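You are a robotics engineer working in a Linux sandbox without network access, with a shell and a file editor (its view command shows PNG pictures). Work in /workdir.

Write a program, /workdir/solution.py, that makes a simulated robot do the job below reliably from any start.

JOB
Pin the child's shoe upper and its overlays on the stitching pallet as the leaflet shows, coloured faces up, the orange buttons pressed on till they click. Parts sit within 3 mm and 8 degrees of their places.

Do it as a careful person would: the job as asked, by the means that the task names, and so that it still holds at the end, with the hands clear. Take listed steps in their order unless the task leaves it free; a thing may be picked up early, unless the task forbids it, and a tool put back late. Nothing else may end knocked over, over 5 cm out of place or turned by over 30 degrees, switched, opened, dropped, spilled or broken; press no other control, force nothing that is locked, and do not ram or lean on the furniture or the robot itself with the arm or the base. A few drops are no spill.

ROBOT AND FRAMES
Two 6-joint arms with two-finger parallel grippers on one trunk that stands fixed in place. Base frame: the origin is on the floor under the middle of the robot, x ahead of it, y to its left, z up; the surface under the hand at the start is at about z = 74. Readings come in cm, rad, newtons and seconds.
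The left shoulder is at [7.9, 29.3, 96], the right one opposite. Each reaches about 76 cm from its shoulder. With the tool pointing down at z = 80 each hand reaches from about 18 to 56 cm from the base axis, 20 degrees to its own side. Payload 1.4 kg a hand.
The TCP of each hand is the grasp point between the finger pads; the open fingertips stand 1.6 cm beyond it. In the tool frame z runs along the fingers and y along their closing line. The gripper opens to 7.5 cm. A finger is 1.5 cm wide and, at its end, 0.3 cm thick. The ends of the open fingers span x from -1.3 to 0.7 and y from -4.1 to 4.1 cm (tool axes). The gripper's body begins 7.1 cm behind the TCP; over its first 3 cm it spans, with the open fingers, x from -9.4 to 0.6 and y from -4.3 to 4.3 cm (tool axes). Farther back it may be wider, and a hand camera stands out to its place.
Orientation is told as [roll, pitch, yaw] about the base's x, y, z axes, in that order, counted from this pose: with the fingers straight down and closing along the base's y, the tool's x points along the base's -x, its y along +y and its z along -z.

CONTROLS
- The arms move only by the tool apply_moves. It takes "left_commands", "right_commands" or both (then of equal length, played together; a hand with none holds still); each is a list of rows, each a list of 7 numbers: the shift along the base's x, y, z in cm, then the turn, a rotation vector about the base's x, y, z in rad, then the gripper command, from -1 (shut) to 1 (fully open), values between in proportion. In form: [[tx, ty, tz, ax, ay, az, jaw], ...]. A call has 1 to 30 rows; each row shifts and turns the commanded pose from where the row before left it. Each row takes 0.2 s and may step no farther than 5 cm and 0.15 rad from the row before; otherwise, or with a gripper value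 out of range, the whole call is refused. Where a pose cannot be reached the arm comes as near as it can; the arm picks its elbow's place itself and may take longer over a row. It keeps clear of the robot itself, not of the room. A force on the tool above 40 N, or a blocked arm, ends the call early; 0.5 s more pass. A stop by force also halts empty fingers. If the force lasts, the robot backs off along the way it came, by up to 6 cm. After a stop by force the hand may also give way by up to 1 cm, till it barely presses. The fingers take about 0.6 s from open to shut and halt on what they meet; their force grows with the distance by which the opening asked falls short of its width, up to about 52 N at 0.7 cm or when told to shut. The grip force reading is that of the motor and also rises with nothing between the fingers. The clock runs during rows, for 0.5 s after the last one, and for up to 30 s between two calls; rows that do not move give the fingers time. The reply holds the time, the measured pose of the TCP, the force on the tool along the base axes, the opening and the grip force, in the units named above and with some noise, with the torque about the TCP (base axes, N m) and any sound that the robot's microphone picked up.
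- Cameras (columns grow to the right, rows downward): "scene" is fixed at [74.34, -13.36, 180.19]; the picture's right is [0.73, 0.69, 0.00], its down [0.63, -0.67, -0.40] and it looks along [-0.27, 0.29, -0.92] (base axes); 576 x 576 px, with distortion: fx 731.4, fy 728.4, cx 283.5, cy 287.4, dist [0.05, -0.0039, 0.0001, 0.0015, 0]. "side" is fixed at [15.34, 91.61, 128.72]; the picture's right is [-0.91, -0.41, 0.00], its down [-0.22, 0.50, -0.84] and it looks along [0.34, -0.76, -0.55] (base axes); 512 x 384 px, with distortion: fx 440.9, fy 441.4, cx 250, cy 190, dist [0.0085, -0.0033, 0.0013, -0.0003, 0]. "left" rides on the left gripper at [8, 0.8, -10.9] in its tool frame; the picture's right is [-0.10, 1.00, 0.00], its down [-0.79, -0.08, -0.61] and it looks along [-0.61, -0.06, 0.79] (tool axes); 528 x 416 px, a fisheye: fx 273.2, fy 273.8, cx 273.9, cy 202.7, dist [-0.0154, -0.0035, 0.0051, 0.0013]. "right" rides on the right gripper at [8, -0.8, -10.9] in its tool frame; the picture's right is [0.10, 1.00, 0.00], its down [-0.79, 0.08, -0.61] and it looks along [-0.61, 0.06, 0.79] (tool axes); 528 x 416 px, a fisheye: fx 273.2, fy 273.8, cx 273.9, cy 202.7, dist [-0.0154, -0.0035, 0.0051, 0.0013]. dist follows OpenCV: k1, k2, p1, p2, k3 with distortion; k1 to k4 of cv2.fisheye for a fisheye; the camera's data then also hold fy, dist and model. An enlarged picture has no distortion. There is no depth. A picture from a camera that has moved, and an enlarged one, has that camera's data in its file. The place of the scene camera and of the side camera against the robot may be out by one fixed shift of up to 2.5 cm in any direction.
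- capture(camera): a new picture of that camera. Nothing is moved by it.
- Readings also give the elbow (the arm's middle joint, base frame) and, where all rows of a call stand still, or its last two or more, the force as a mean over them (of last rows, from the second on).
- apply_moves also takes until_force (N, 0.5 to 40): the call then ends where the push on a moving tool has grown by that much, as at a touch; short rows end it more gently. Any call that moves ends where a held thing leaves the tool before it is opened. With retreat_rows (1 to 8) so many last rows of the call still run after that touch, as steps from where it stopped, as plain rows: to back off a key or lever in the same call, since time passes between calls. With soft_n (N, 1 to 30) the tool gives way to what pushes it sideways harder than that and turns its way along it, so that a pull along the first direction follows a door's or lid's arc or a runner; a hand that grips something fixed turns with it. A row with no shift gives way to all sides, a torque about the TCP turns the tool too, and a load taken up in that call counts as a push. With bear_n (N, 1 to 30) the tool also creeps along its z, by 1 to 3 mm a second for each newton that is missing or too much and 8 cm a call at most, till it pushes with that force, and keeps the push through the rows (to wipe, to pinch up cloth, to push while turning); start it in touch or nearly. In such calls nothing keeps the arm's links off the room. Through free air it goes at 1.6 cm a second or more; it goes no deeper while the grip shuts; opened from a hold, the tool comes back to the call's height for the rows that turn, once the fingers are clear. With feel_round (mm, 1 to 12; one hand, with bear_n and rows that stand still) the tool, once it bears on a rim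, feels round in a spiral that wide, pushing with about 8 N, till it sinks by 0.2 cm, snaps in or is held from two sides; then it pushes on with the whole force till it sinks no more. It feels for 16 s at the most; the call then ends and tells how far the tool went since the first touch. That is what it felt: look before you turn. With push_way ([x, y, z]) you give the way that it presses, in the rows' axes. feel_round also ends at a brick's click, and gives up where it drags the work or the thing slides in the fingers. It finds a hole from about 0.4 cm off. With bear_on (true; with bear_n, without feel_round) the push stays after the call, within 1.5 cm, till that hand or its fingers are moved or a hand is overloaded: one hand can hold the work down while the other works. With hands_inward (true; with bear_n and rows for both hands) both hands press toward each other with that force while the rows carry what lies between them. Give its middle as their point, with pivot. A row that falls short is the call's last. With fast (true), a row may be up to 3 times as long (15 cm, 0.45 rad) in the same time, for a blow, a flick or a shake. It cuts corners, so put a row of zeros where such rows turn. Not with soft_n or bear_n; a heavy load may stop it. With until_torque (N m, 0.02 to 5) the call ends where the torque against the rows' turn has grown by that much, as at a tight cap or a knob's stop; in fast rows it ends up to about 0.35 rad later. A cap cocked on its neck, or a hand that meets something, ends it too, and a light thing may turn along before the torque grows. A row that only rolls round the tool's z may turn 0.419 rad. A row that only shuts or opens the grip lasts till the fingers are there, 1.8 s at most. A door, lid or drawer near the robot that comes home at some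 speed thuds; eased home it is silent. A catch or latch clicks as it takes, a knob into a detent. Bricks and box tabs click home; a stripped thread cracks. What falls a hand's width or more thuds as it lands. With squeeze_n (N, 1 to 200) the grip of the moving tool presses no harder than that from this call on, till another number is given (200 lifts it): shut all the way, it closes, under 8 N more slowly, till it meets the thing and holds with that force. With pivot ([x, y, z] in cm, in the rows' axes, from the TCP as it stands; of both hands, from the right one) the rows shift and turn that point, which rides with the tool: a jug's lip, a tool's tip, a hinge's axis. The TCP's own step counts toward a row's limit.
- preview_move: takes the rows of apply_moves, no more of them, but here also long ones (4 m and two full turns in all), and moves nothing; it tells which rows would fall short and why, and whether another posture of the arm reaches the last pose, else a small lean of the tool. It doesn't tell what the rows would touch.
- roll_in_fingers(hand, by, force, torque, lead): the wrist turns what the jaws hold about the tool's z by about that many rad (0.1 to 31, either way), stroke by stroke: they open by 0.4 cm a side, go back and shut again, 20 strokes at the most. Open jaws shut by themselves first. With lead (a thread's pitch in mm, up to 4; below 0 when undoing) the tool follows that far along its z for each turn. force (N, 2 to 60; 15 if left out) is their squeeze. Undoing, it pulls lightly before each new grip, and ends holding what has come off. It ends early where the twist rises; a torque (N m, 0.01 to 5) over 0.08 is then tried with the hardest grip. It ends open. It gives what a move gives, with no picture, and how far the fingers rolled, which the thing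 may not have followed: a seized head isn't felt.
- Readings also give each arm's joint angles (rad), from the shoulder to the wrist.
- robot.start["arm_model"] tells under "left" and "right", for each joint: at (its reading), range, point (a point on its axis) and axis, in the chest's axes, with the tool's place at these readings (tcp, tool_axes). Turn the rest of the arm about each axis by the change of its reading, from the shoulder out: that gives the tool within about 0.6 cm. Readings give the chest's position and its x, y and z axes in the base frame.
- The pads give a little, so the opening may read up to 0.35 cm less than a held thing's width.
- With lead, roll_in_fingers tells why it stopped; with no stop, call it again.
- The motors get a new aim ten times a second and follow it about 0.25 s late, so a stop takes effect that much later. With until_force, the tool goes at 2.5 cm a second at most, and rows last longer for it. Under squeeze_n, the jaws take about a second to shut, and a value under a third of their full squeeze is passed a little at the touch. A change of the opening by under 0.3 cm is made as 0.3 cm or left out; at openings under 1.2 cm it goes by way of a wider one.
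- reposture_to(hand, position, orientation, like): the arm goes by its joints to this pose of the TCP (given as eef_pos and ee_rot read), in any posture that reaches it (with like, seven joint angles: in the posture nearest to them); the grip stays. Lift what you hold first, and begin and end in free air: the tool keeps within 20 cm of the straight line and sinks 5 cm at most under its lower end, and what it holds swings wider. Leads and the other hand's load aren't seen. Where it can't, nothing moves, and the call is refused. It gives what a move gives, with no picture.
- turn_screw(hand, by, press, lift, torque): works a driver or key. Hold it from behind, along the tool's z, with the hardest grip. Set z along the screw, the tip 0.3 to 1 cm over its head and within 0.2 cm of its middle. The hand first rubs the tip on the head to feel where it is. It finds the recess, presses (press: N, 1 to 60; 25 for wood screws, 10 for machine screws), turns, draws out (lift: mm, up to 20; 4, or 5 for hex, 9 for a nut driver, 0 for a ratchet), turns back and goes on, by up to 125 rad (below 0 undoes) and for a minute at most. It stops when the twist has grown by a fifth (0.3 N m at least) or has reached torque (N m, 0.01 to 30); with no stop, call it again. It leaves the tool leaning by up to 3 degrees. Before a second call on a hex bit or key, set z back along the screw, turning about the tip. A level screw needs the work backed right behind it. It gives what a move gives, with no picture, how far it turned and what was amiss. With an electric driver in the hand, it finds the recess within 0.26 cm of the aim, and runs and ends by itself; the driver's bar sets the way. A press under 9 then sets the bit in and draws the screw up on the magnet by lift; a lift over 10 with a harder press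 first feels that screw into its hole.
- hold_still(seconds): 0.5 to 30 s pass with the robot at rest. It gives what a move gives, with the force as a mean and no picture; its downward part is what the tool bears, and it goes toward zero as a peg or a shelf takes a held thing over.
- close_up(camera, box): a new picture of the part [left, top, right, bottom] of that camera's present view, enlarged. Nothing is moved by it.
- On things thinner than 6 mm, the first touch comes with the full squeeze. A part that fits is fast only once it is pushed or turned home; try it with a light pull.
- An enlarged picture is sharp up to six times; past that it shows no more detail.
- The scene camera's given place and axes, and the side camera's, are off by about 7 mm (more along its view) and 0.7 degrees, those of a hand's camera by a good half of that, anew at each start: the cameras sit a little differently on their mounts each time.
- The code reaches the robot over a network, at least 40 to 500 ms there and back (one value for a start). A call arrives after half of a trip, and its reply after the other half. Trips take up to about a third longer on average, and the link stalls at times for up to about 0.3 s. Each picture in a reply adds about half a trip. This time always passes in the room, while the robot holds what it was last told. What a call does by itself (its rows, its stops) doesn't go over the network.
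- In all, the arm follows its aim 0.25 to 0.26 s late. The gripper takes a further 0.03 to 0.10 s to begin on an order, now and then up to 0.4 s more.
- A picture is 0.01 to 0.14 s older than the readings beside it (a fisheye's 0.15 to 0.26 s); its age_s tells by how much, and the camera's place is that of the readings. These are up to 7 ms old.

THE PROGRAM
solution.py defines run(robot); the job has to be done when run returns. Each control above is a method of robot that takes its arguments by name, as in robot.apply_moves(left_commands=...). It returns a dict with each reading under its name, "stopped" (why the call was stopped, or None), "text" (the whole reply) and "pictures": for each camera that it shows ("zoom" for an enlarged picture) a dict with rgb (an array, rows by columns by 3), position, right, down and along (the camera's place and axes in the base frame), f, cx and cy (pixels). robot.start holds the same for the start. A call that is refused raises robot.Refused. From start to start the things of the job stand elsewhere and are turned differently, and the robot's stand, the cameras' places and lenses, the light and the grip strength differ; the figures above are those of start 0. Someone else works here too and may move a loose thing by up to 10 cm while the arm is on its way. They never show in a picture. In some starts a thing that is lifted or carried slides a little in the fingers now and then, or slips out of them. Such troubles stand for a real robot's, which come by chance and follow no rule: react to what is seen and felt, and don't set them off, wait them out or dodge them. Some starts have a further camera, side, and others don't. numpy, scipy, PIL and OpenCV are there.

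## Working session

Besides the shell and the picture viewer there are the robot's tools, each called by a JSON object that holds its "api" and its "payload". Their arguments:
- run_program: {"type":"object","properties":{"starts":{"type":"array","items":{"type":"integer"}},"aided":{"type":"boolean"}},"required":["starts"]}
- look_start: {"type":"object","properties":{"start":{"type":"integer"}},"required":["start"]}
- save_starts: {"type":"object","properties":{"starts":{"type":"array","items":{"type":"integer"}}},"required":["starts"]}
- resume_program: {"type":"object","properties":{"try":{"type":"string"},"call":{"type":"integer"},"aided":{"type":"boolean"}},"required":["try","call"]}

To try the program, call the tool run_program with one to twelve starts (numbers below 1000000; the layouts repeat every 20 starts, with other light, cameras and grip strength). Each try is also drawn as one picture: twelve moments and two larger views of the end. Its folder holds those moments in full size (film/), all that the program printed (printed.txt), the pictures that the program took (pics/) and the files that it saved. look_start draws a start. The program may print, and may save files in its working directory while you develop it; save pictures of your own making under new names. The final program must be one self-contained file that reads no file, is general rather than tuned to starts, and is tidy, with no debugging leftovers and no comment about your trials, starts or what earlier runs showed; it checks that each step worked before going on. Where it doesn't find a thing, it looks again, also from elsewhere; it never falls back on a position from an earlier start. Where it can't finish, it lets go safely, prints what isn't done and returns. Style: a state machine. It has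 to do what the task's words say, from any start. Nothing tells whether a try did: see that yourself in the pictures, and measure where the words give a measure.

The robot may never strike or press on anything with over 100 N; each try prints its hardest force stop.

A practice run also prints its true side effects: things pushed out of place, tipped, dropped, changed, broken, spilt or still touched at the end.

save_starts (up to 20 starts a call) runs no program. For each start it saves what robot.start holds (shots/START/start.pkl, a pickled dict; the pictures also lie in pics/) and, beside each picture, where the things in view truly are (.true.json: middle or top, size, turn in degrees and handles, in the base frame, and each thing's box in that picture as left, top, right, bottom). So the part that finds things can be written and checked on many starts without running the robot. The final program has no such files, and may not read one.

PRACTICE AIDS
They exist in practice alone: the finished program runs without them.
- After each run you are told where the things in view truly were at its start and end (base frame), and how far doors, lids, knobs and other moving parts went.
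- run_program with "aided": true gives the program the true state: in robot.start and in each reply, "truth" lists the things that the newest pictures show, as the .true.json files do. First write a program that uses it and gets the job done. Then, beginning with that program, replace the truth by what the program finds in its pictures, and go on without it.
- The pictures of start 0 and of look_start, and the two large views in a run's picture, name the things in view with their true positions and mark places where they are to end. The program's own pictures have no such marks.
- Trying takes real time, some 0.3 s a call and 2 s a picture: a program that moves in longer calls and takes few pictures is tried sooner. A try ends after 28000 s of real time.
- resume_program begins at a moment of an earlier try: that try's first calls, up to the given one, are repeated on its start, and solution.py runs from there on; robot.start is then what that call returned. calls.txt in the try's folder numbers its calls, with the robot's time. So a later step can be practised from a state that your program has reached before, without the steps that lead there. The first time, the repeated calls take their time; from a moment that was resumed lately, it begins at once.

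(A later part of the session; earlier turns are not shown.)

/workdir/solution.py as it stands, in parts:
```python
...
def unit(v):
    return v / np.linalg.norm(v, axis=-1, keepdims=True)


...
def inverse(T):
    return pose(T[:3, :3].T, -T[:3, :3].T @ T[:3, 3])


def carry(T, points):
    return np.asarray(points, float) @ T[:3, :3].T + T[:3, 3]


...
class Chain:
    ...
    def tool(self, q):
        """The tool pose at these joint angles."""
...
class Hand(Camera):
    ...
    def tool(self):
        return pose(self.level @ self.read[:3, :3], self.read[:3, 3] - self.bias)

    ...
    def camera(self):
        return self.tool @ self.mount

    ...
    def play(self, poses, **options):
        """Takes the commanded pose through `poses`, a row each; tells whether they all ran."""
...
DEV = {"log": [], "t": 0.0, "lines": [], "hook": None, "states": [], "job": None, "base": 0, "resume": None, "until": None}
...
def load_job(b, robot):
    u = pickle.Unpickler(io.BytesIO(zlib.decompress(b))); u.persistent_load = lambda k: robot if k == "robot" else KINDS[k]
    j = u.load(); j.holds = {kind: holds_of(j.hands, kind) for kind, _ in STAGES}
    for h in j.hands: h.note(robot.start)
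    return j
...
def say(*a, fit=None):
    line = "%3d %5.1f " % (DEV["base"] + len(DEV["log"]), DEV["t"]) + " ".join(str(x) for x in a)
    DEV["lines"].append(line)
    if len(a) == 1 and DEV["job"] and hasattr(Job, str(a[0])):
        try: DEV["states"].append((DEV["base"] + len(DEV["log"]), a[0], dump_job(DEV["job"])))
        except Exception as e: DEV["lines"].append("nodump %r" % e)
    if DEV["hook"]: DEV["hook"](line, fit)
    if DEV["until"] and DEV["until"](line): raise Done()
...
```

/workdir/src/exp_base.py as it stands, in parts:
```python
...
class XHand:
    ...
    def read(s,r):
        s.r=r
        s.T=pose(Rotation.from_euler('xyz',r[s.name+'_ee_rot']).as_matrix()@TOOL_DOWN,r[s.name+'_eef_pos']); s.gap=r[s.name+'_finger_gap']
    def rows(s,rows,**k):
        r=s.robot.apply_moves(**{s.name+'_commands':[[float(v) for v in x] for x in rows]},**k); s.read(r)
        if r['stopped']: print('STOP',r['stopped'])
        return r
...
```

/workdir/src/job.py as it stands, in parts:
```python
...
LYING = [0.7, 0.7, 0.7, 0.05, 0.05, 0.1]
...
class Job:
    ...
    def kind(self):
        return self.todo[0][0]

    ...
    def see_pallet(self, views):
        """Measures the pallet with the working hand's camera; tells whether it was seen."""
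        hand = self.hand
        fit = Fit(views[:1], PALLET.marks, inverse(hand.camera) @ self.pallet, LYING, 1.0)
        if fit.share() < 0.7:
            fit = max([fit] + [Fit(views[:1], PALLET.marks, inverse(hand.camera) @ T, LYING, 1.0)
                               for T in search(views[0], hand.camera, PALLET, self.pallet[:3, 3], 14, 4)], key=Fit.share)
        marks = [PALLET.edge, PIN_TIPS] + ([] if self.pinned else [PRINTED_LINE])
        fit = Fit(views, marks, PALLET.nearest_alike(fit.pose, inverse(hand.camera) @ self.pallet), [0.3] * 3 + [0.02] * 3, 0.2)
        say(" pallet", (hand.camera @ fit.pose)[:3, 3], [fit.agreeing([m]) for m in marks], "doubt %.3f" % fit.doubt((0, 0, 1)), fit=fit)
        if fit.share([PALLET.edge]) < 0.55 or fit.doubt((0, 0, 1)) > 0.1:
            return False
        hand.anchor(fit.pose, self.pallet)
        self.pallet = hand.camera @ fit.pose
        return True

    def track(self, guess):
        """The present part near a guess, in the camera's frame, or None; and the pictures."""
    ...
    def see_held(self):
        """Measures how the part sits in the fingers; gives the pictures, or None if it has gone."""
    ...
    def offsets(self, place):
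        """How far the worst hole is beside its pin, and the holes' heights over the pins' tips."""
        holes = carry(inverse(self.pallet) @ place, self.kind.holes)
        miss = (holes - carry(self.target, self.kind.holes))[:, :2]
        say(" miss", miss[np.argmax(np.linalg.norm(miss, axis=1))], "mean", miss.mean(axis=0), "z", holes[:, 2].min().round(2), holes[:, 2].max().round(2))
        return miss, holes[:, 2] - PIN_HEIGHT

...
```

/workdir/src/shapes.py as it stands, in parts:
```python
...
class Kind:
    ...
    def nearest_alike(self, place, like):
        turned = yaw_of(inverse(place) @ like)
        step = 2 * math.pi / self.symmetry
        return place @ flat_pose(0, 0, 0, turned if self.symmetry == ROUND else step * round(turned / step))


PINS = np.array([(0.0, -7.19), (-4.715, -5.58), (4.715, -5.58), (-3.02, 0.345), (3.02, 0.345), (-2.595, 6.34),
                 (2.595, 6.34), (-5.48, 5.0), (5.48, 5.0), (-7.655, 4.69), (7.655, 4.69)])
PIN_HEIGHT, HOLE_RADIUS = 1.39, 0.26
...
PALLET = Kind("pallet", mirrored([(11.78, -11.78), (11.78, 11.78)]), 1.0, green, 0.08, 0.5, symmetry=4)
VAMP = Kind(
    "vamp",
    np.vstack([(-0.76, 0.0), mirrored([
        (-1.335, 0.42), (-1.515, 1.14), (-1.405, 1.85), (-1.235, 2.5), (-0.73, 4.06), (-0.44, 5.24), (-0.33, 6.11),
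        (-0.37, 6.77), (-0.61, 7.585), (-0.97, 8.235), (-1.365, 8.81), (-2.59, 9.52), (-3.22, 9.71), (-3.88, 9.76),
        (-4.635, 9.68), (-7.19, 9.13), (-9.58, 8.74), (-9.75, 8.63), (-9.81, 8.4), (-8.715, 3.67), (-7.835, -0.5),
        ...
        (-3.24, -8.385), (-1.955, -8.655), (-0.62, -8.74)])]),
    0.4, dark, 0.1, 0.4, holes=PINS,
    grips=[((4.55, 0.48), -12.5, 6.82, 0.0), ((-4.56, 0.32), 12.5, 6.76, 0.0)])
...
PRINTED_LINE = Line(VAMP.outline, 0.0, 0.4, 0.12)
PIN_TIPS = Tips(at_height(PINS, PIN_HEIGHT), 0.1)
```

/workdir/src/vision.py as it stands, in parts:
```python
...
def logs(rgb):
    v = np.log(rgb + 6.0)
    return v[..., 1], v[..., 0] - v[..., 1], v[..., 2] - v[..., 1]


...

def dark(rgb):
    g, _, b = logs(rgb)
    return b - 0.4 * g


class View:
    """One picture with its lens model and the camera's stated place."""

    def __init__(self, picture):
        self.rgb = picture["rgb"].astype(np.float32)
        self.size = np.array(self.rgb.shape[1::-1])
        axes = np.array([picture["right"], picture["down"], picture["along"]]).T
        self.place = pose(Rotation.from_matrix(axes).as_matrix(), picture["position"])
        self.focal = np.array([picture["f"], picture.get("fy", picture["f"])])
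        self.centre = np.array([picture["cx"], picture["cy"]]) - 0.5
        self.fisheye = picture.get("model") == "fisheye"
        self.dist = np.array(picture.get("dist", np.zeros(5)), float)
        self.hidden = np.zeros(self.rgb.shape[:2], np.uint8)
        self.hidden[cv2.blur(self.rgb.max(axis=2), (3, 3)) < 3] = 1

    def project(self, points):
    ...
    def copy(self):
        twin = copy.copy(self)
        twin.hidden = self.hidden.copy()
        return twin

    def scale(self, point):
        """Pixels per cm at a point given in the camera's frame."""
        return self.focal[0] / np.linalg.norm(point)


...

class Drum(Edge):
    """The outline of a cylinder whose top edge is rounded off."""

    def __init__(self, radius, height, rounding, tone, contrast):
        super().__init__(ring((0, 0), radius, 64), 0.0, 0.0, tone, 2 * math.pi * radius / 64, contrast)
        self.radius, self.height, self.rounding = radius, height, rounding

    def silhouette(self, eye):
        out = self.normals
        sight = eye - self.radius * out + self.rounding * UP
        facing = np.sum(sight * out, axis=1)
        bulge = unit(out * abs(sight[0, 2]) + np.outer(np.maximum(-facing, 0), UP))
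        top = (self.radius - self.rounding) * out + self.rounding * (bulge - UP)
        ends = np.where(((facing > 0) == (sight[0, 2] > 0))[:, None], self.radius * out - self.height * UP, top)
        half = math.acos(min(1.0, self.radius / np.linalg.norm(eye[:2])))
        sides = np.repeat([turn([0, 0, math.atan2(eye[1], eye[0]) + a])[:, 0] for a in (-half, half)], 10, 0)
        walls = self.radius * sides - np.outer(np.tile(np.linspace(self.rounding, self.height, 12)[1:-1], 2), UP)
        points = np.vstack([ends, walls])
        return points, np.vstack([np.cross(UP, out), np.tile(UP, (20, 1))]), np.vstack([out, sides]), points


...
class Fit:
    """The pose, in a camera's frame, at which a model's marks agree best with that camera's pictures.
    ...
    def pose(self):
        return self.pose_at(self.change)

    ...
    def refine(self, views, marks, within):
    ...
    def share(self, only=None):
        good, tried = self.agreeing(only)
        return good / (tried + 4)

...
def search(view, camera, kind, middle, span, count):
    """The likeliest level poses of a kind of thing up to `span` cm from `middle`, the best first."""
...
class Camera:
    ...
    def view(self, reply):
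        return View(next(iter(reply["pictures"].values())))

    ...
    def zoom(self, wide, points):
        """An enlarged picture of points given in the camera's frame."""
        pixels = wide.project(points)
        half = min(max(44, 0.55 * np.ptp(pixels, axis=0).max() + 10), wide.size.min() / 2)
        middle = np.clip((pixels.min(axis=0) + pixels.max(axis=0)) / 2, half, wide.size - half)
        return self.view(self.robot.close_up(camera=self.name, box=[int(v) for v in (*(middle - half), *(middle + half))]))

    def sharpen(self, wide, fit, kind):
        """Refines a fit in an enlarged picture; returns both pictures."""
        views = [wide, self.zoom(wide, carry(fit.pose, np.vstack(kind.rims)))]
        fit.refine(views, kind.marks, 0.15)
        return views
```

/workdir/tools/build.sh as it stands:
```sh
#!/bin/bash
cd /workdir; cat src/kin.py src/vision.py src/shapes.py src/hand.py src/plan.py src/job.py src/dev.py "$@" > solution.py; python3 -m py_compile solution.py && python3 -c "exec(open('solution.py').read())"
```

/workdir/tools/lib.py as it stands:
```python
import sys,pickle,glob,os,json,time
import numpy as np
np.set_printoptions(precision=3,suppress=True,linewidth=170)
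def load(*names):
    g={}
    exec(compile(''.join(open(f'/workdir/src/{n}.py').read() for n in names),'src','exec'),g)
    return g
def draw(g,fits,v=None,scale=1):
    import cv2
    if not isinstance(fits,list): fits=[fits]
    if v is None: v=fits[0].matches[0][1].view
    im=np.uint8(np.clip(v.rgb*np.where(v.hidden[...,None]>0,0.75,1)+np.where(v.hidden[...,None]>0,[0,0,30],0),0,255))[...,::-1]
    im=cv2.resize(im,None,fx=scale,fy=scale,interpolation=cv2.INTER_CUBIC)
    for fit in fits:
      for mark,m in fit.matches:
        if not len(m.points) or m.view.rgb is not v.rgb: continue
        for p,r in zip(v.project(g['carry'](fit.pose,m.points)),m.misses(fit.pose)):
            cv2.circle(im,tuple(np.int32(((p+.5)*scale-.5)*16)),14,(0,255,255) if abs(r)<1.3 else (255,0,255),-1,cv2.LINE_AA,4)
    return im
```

View /tmp/m.png

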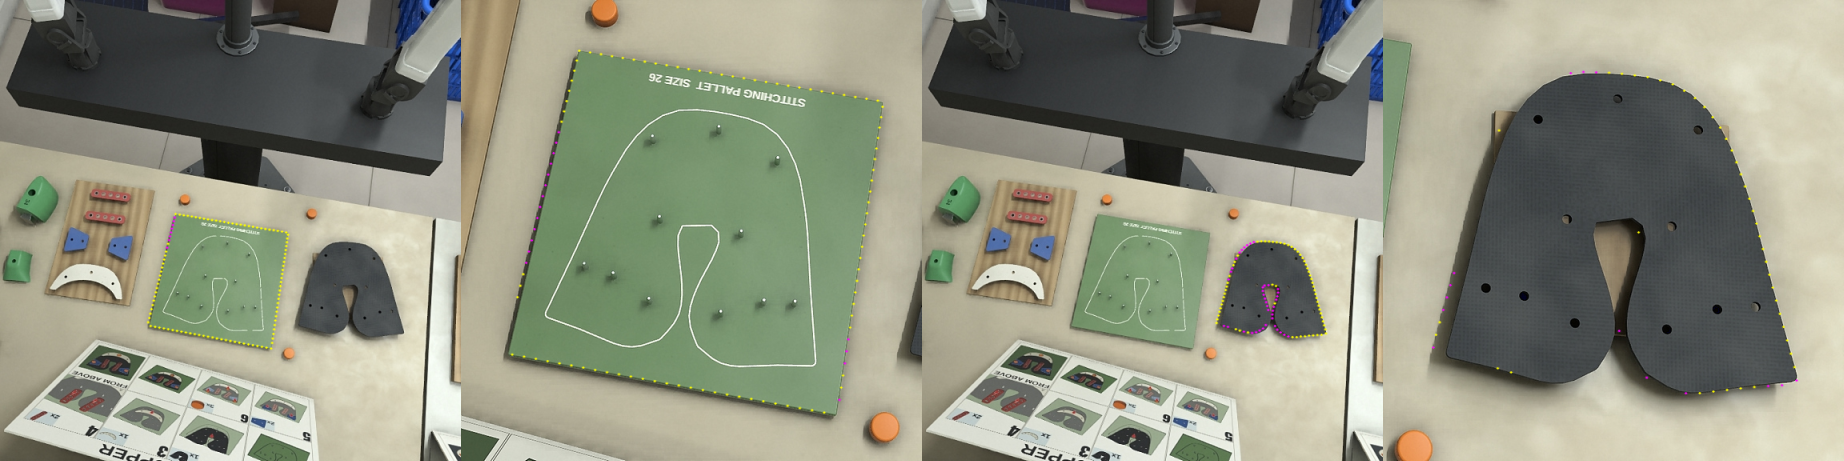

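```bash
cd /workdir && python3 - <<'E'
p='src/vision.py'; s=open(p).read()
s=s.replace('''def dark(rgb):
    g, _, b = logs(rgb)
    return b - 0.4 * g
''','''def dark(rgb):
    g, _, b = logs(rgb)
    return b - 0.4 * g


def slate(rgb):
    g, _, b = logs(rgb)
    return b - 0.22 * g
''')
s=s.replace('''    def sharpen(self, wide, fit, kind):
        """Refines a fit in an enlarged picture; returns both pictures."""
        views = [wide, self.zoom(wide, carry(fit.pose, np.vstack(kind.rims)))]
        fit.refine(views, kind.marks, 0.15)
''','''    def sharpen(self, wide, fit, kind):
        """Refines a fit in an enlarged picture; returns both pictures."""
        views = [wide, self.zoom(wide, carry(fit.pose, np.vstack(kind.rims)))]
        fit.refine(views, kind.marks, max(0.15, 4 / wide.scale(fit.pose[:3, 3])))
''')
s=s.replace('''        self.hidden[cv2.blur(self.rgb.max(axis=2), (3, 3)) < 3] = 1
''','''        self.hidden[cv2.blur(self.rgb.max(axis=2), (3, 3)) < 3] = 1
''')
s=s.replace('''class Drum(Edge):''','''class LooseEdge(Edge):
    """The outline of something with a little play, of use only in pictures too coarse to show the play."""

    def match(self, view, T, reach):
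        return super().match(view, T, reach) if view.fisheye else None


class Drum(Edge):''')
open(p,'w').write(s)
p='src/shapes.py'; s=open(p).read()
s=s.replace("0.4, dark, 0.1, 0.4, holes=PINS","0.4, slate, 0.07, 0.4, holes=PINS")
s+='''PINNED_VAMP = LooseEdge(VAMP.outline, VAMP.thick, VAMP.thick, slate, 0.6, VAMP.contrast, sigma=0.8)
'''
open(p,'w').write(s)
p='src/job.py'; s=open(p).read()
old=s[s.index("        fit = Fit(views[:1], PALLET.marks, inverse(hand.camera) @ self.pallet, LYING, 1.0)"):s.index('        say(" pallet"')]
new='''        guess = inverse(hand.camera) @ self.pallet
        fit = Fit(views, PALLET.marks, guess, LYING, 0.8)
        if fit.share() < 0.7:
            others = search(views[0], hand.camera, PALLET, self.pallet[:3, 3], 14, 4)
            fit = max([fit] + [Fit(views, PALLET.marks, inverse(hand.camera) @ T, LYING, 1.0) for T in others], key=Fit.share)
        marks = [PALLET.edge, PIN_TIPS, PINNED_VAMP if self.pinned else PRINTED_LINE]
        fit = Fit(views, marks, PALLET.nearest_alike(fit.pose, guess), [0.3] * 3 + [0.02] * 3, 0.3)
'''
s=s.replace(old,new); open(p,'w').write(s)
E
cat > tools/ev.py <<'E'
# ev.py STATE RUN... : perception at the recorded states with the present source
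from lib import *
import cv2,base64
g={}; exec(compile(open(os.environ.get('SRC','solution.py')).read(),'solution.py','exec'),g); globals().update({k:v for k,v in g.items() if k not in('run','time','pickle')})
un=lambda r: dict(r,pictures={k:dict(p,rgb=cv2.imdecode(p['rgb'],1)[...,::-1].copy()) for k,p in r['pictures'].items()})
class Stop(Exception): pass
class R:
    Refused=Stop
    def __init__(s,log,i):
        s.log=log; s.i=i
        while log[s.i][0]!='capture': s.i+=1
        s.start=un(log[s.i][2])
    def capture(s,**k):
        while s.log[s.i][0]!='capture': s.i+=1
        s.i+=1; return un(s.log[s.i-1][2])
    def close_up(s,**k):
        if s.i<len(s.log) and s.log[s.i][0]=='close_up': s.i+=1
        return un(s.log[s.i-1][2])
def jobs(state,runs):
    for run in runs:
        st,log=pickle.load(open(f'runs/{run}/rec.pkl','rb')); states=pickle.load(open(f'runs/{run}/states.pkl','rb')); base=states[0][0]
        for k,(n,name,blob) in enumerate(states):
            if name==state and any(l[0]=='capture' for l in log[n-base:]):
                r=R(log,n-base); yield run,r.i+base+2,load_job(blob,r),[s[1] for s in states[k+1:k+2]]
if __name__=='__main__':
  state=sys.argv[1]; rows={}
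  for run,n,j,nxt in jobs(state,sys.argv[2:]):
    DEV['lines'].clear()
    if state=='lower':
        if nxt not in(['release'],['press']): continue
        v=j.see_held(); place=lambda: j.hand.tool@j.held
    else:
        seen,v=j.track(j.pallet@j.target); place=lambda: j.hand.camera@seen
        if seen is None: v=None
    if v is None or not j.see_pallet(v): print(run,n,'unseen',DEV['lines'][-1][:150]); continue
    miss,h=j.offsets(place()); m=j.pallet[:2,:2]@miss.mean(axis=0); d=unit((place()-j.hand.camera)[:2,3])
    z=h.mean()+PIN_HEIGHT-(j.target[2,3]-j.kind.thick)
    rows.setdefault(j.kind.name,[]).append((m@d,m@[-d[1],d[0]],z))
    if os.environ.get('V'): print(run,n,j.kind.name,j.hold.lean,np.array(rows[j.kind.name][-1]),DEV['lines'][-2].split(']',1)[1])
  for k,v in rows.items(): v=np.array(v); print(k,len(v),'median along,side,z',np.median(v,0),'sd',v.std(0),'max',np.abs(v).max(0))
E
tools/build.sh; R="009_start0 009_start1 009_start4 009_start6 009_start9 009_start12"; (SRC=runs/009_start0/solution.py python3 tools/ev.py release $R > /tmp/a.txt & python3 tools/ev.py release $R > /tmp/b.txt; wait); cat /tmp/a.txt /tmp/b.txt
```

```text
Traceback (most recent call last):
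  File "/workdir/tools/ev.py", line 27, in <module>
    for run,n,j,nxt in jobs(state,sys.argv[2:]):
                       ~~~~^^^^^^^^^^^^^^^^^^^^
  File "/workdir/tools/ev.py", line 24, in jobs
    r=R(log,n-base); yield run,r.i+base+2,load_job(blob,r),[s[1] for s in states[k+1:k+2]]
                                          ~~~~~~~~^^^^^^^^
  File "solution.py", line 1377, in load_job
    if isinstance(o, Kind): return KINDS.index(o)
                  ^^^^^^^^^^^^^^^^^^^
  File "solution.py", line 749, in note
    """Moves are given as true tool poses; the readings' tilt and shift and the joints' friction are allowed for."""
                                                    ^^^^^^^^^^^^^^^^^^^^^^^^^^^^
KeyError: 'left_ee_rot'
Traceback (most recent call last):
  File "/workdir/tools/ev.py", line 27, in <module>
    for run,n,j,nxt in jobs(state,sys.argv[2:]):
                       ~~~~^^^^^^^^^^^^^^^^^^^^
  File "/workdir/tools/ev.py", line 24, in jobs
    r=R(log,n-base); yield run,r.i+base+2,load_job(blob,r),[s[1] for s in states[k+1:k+2]]
                                          ~~~~~~~~^^^^^^^^
  File "solution.py", line 1391, in load_job
    for h in j.hands: h.note(robot.start)
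                      ~~~~~~^^^^^^^^^^^^^
  File "solution.py", line 762, in note
    self.read = pose(Rotation.from_euler("xyz", reply[self.name + "_ee_rot"]).as_matrix() @ TOOL_DOWN,
                                                ~~~~~^^^^^^^^^^^^^^^^^^^^^^^
KeyError: 'left_ee_rot'
```

```bash
cd /workdir && sed -i "s/        s.start=un(log\[s.i\]\[2\])/        s.start=[l[2] for l in log[:s.i] if l[0]=='apply_moves'][-1]/" tools/ev.py; R="009_start0 009_start1 009_start4 009_start6 009_start9 009_start12"; (SRC=runs/009_start0/solution.py python3 tools/ev.py release $R > /tmp/a.txt & python3 tools/ev.py release $R > /tmp/b.txt; wait); cat /tmp/a.txt /tmp/b.txt
```

```text
009_start9 649 unseen   0   0.0  part [45.95 -1.99 76.35] tilt [20.1  1.8] moved [-0.76  0.72 -0.55] [(20, 83)] doubt 0.031
vamp 6 median along,side,z [-0.01  0.04 -0.02] sd [0.05 0.03 0.01] max [0.07 0.06 0.05]
toe cap 5 median along,side,z [-0.01  0.03  0.04] sd [0.1  0.02 0.05] max [0.19 0.08 0.11]
eyestay 10 median along,side,z [0.02 0.03 0.08] sd [0.06 0.03 0.03] max [0.13 0.07 0.12]
side panel 10 median along,side,z [0.04 0.03 0.09] sd [0.08 0.08 0.09] max [0.18 0.15 0.36]
button 15 median along,side,z [-0.05 -0.    0.12] sd [0.09 0.07 0.07] max [0.39 0.18 0.28]
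009_start9 649 unseen   0   0.0  part [45.79 -2.02 76.39] tilt [22.2 13.3] moved [-0.92  0.69 -0.51] [(19, 83)] doubt 0.041
vamp 6 median along,side,z [-0.01  0.04 -0.02] sd [0.05 0.03 0.01] max [0.07 0.05 0.05]
toe cap 5 median along,side,z [-0.01  0.04  0.04] sd [0.1  0.02 0.05] max [0.18 0.08 0.11]
eyestay 10 median along,side,z [-0.    0.04  0.08] sd [0.06 0.03 0.03] max [0.12 0.07 0.12]
side panel 10 median along,side,z [0.04 0.02 0.07] sd [0.06 0.07 0.03] max [0.12 0.1  0.13]
button 15 median along,side,z [-0.05 -0.    0.12] sd [0.09 0.06 0.07] max [0.39 0.19 0.35]
```

```bash
cd /workdir && ls && wc -l src/*.py && cat src/kin.py && cat src/hand.py
```

```text
__pycache__
pics
runs
shots
solution.py
src
src_bak1
start0
tools
   65 src/dev.py
   37 src/exp_base.py
  168 src/hand.py
  390 src/job.py
  145 src/kin.py
   95 src/plan.py
   90 src/shapes.py
   33 src/shapes_old.py
  480 src/vision.py
  336 src/vision_old.py
 1839 total
import collections
import copy
import itertools
import math

import cv2
import numpy as np
from scipy.ndimage import gaussian_filter1d
from scipy.spatial.transform import Rotation

UP = np.array([0.0, 0.0, 1.0])
TOOL_DOWN = np.diag([-1.0, 1.0, -1.0])


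# ---------------------------------------------------------------- rigid poses

def unit(v):
    return v / np.linalg.norm(v, axis=-1, keepdims=True)


def turn(vector):
    return cv2.Rodrigues(np.asarray(vector, float))[0]


def turn_vector(R):
    return Rotation.from_matrix(R).as_rotvec()


def pose(R=None, p=(0.0, 0.0, 0.0)):
    T = np.eye(4)
    if R is not None:
        T[:3, :3] = R
    T[:3, 3] = p
    return T


def flat_pose(x, y, z, yaw):
    return pose(turn([0, 0, yaw]), (x, y, z))


def inverse(T):
    return pose(T[:3, :3].T, -T[:3, :3].T @ T[:3, 3])


def carry(T, points):
    return np.asarray(points, float) @ T[:3, :3].T + T[:3, 3]


def carry_all(poses, points):
    return points @ np.swapaxes(poses[:, :3, :3], 1, 2) + poses[:, None, :3, 3]


def shifted(T, shift):
    return pose(p=shift) @ T


def raised(T, height):
    return shifted(T, (0.0, 0.0, height))


def turned_about(T, point, vector):
    R = turn(vector)
    return pose(R, point - R @ point) @ T


def apart(a, b):
    return np.linalg.norm((a - b)[:2, 3])


def yaw_of(T):
    return math.atan2(T[1, 0] - T[0, 1], T[0, 0] + T[1, 1])


def tilt_of(T):
    return math.acos(np.clip(T[2, 2], -1, 1))


def wrap(angle):
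    return (angle + math.pi) % (2 * math.pi) - math.pi


def tool_turn(yaw, lean):
    """Tool axes with a level closing line, the fingers leaning towards the heading `yaw`."""
    return turn([0, 0, yaw]) @ turn([0, -lean, 0]) @ TOOL_DOWN


# ---------------------------------------------------------------- arm geometry

class Chain:
    """Closed-form inverse kinematics of one arm, built from the robot's own arm model."""

    def __init__(self, model, chest):
        joints = [0, 1, 3, 4, 5, 6]
        point = np.array(model["point"])[joints] + chest
        axis = np.array(model["axis"])[joints]
        self.limits = np.array(model["range"])[joints]
        home = pose(np.array(model["tool_axes"]).T, np.array(model["tcp"]) + chest)
        wrist = point[5] + axis[5] * ((point[4] - point[5]) @ axis[5])
        self.base = np.array([point[0][0], point[0][1], point[1][2]])
        self.offset = np.linalg.norm((point[1] - point[0])[:2])
        self.upper = np.linalg.norm(point[2] - point[1])
        self.lower = np.linalg.norm(point[3] - point[2])
        self.drop = np.linalg.norm(wrist - point[3])
        self.wrist = carry(inverse(home), wrist)
        out = unit((wrist - self.base) * [1, 1, 0])
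        side = np.cross(UP, out)
        self.signs = np.sign([axis[0] @ UP, axis[1] @ side, axis[2] @ side, axis[3] @ side,
                              axis[4] @ out, axis[5] @ home[:3, 2]])
        self.zero = np.array(model["at"])[joints] - self.signs * self._shape(home)[0]

    def _shape(self, T):
        x, y, z = np.moveaxis(T[..., :3, :3] @ self.wrist + T[..., :3, 3] - self.base, -1, 0)
        heading = np.arctan2(y, x)
        cos, sin = np.cos(heading)[..., None], np.sin(heading)[..., None]
        out, side, up = cos * T[..., 0, :3] + sin * T[..., 1, :3], cos * T[..., 1, :3] - sin * T[..., 0, :3], T[..., 2, :3]
        pitch = np.arctan2(-out[..., 2], -up[..., 2])
        hinge = np.cos(pitch)[..., None] * out - np.sin(pitch)[..., None] * up
        r = np.hypot(x, y) - self.offset + self.drop * np.sin(pitch)
        h = z + self.drop * np.cos(pitch)
        span = np.hypot(r, h)
        bend = np.arccos(np.clip((span ** 2 - self.upper ** 2 - self.lower ** 2) / (2 * self.upper * self.lower), -1, 1))
        upper = -np.arctan2(h, r) - np.arctan2(self.lower * np.sin(bend), self.upper + self.lower * np.cos(bend))
        angles = [heading, upper, bend, pitch - upper - bend, np.arcsin(np.clip(side[..., 2], -1, 1)),
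                  np.arctan2(hinge[..., 1], -hinge[..., 0])]
        return np.stack(angles, -1), self.upper + self.lower - span

    def solve(self, T):
        """Joint angles for a tool pose, and how many cm the arm could still stretch."""
        angles, spare = self._shape(T)
        return self.zero + self.signs * angles, spare

    def tool(self, q):
        """The tool pose at these joint angles."""
        heading, upper, bend, flex, side, roll = self.signs * (q - self.zero)
        pitch = upper + bend + flex
        r = self.offset + self.upper * math.cos(upper) + self.lower * math.cos(upper + bend) - self.drop * math.sin(pitch)
        h = -self.upper * math.sin(upper) - self.lower * math.sin(upper + bend) - self.drop * math.cos(pitch)
        swing = turn([0, 0, heading])
        R = swing @ turn([0, pitch, 0]) @ turn([side, 0, 0]) @ TOOL_DOWN @ turn([0, 0, roll])
        return pose(R, self.base + swing @ [r, 0, h] - R @ self.wrist)

    def margin(self, T):
        """Room left to the nearest limit, in cm of stretch or tenths of a radian."""
        q, spare = self.solve(T)
        return np.minimum(spare, 10 * np.min(np.minimum(q - self.limits[:, 0], self.limits[:, 1] - q), axis=-1))


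# ---------------------------------------------------------------- one arm with its gripper and camera

OPEN = 7.5
FINGER_CORNER = np.array([0.65, 0.0, 1.6])
FINGER_FACE = pose(np.array([[0.0, 0, 1], [1, 0, 0], [0, 1, 0]]), (0.65, 0, 0))
RUN_UP = np.array([0.012, 0.032, 0.02, -0.045, 0.012, 0.014])


def finger_marks(gap):
    marks = []
    for line, step in (([(1.38, -2.7), (0.843, -1.38)], 0.1), ([(0.75, -1.1), (0.323, 1.4)], 0.1),
                       ([(0.2, 1.6), (0.08, 1.6)], 0.03)):
        line = np.array(line) + [gap / 2, 0]
        marks += [Edge(side, 0, 0, dark, step, 0.08, closed=False) for side in (line, (line * [-1, 1])[::-1])]
    return marks


def finger_slices(gap):
    """Convex slices of both fingers, as corners in the tool's frame."""
    z = np.array([1.6, 0.2, -1.2, -2.7, -4.2, -5.7, -7.2])
    outer = gap / 2 + np.interp(-z, [-1.6, 1.2, 2.7, 7.2], [0.3, 0.77, 1.38, 3.5])
    far = -0.55 - 0.9 * (1.6 - z)
    cuts = np.array([[(0.65, o, h), (0.65, gap / 2, h), (f, gap / 2, h)] for h, o, f in zip(z, outer, far)])
    return [np.vstack(cuts[k:k + 2]) * [1, side, 1] for k in range(len(z) - 1) for side in (-1, 1)]


class Blocked(Exception):
    """A move in free air was stopped."""


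class Hand(Camera):
    """Moves are given as true tool poses; the readings' tilt and shift and the joints' friction are allowed for."""

    def __init__(self, robot, side):
        super().__init__(robot, side)
        self.chain = Chain(robot.start["arm_model"][side], np.array(robot.start["chest position"]))
        self.note(robot.start)
        self.aim, self.jaw, self.lead = self.read, 1.0, np.zeros(6)
        self.level, self.bias = np.eye(3), np.zeros(3)
        self.mount = inverse(self.read) @ View(robot.start["pictures"][side]).place
        self.calibrated = self.anchored = False

    def note(self, reply):
        self.reply = reply
        self.read = pose(Rotation.from_euler("xyz", reply[self.name + "_ee_rot"]).as_matrix() @ TOOL_DOWN,
                         reply[self.name + "_eef_pos"])
        self.gap = reply[self.name + "_finger_gap"]

    @property
    def tool(self):
        return pose(self.level @ self.read[:3, :3], self.read[:3, 3] - self.bias)

    @property
    def camera(self):
        return self.tool @ self.mount

    def as_read(self, T):
        T = T.copy()
        T[..., :3, :3] = self.level.T @ T[..., :3, :3]
        T[..., :3, 3] += self.bias
        return T

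    def joints(self, T):
        return self.chain.solve(T)[0]

    def room(self, T):
        return self.chain.margin(self.as_read(T))

    # ---- moving

    def play(self, poses, **options):
        """Takes the commanded pose through `poses`, a row each; tells whether they all ran."""
        rows = [[*map(float, b[:3, 3] - a[:3, 3]), *map(float, turn_vector(b[:3, :3] @ a[:3, :3].T)), self.jaw]
                for a, b in zip([self.aim] + poses, poses)]
        for first in range(0, len(rows), 30):
            self.note(self.robot.apply_moves(**{self.name + "_commands": rows[first:first + 30]}, **options))
            if self.reply["stopped"]:
                self.aim = self.read
                return False
        self.aim = poses[-1]
        return True

    def between(self, a, b, pace):
        """Poses from a to b that swing with the joints, at a steadily changing height."""
        qa, qb = self.joints(a), self.joints(b)
        length = np.linalg.norm(b[:3, 3] - a[:3, 3])
        for count in itertools.count(max(1, math.ceil(length / pace))):
            poses = [self.chain.tool(qa + (qb - qa) * k / count) for k in range(1, count)] + [b]
            for k, T in enumerate(poses[:-1], 1):
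                T[2, 3] = a[2, 3] + (b[2, 3] - a[2, 3]) * k / count
            steps = [inverse(p) @ q for p, q in zip([a] + poses, poses)]
            if all(np.linalg.norm(s[:3, 3]) < 4.8 and np.linalg.norm(turn_vector(s[:3, :3])) < 0.14 for s in steps):
                return poses

    def led(self, goal):
        """The joint angles to ask for so that the tool, coming down, stops at a true pose."""
        return self.joints(self.as_read(goal)) + self.lead

    def through(self, stops, pace):
        return [T for a, b in zip([self.aim] + stops, stops) for T in self.between(a, b, pace)]

    def go(self, goal, via=(), pace=3.5):
        """A move through free air. It ends with the same short run-up every time, so that each joint
        stops on the same side of its friction and of its play, and notes how far the joints then trail."""
        again = np.linalg.norm((goal - self.tool)[:3, 3]) < 1.0
        end = self.led(goal)
        run_up = [self.chain.tool(end - self.chain.signs * RUN_UP * k / 3) for k in (3, 3, 2, 1, 0, 0)]
        if not self.play(self.through([self.as_read(T) for T in via] + run_up[:1], pace) + run_up[1:]):
            raise Blocked(self.reply["stopped"])
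        lag = end - self.joints(self.read)
        self.lead = (self.lead + lag) / 2 if again and np.abs(lag - self.lead).max() < 0.004 else lag

    def sink(self, goal, pace=0.3):
        """Goes on down from where `go` ended, into touch if need be."""
        poses = self.through([self.chain.tool(self.led(goal))], pace)
        return self.play(poses + poses[-1:])

    def rise(self, height, pace=1.0):
        poses = self.through([raised(self.read, height)], pace)
        if not self.play(poses + poses[-1:]):
            raise Blocked(self.reply["stopped"])

    def travel(self, goal, height, pace=3.5):
        """Up to `height`, across, and down to the goal."""
        here = self.tool
        far = apart(goal, here) > 2 or np.linalg.norm(turn_vector(goal[:3, :3] @ here[:3, :3].T)) > 0.3
        self.go(goal, [self.eased(raised(T, height - T[2, 3]), most=0.3) for T in (here, goal) if far and T[2, 3] < height - 0.5], pace)

    def eased(self, T, point=None, most=0.08):
        """The pose, leant outwards about a point by no more than `most` radians if the arm falls short of it."""
        point = T[:3, 3] if point is None else point
        axis = unit(np.cross(point - self.chain.base, UP))
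        options = [turned_about(T, point, axis * angle) for angle in np.arange(0, most + 0.001, 0.005)]
        room = self.room(np.array(options))
        return options[np.argmax(np.minimum(room, 0.35))]

    def open_to(self, gap, squeeze=None):
        self.jaw = float(np.clip(2 * gap / OPEN - 1, -1, 1))
        self.play([self.aim], **({"squeeze_n": squeeze} if squeeze else {}))

    # ---- looking

    def view(self, reply):
        view = super().view(reply)
        view.bare = view.copy()
        for corners in finger_slices(self.gap):
            view.hide_solid(carry(inverse(self.mount), corners), 0.06 if self.calibrated else 0.5)
        return view

    def calibrate(self, wide):
        """Finds how the camera sits on the hand from the outline of the open fingers."""
        marks, guess = finger_marks(self.gap), inverse(self.mount) @ FINGER_FACE
        slack = [1.0, 1.0, 1.0, 0.002, 0.002, 0.002]
        fit = max((Fit([wide.bare], marks, guess @ pose(p=shift), slack, 0.7)
                   for shift in itertools.product((-0.8, 0, 0.8), (-0.8, 0.8), (-0.8, 0.8))), key=Fit.share)
        close = self.zoom(wide, carry(fit.pose, np.vstack([m.points for m in marks])))
        fit.refine([wide.bare, close.bare], marks, 0.1)
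        if fit.share() > 0.8:
            self.mount, self.calibrated = FINGER_FACE @ inverse(fit.pose), True

    def anchor(self, seen, place):
        """Corrects the readings by a level thing at a known place, which the camera sees at the pose `seen`."""
        self.level = turn(np.cross((self.camera @ seen)[:3, 2], UP)) @ self.level
        off = (self.camera @ seen - place)[:3, 3]
        self.bias = self.bias + off * (1 if np.linalg.norm(off[:2]) < (2.5 if self.anchored else 5.0) else UP)
        self.anchored = True
```

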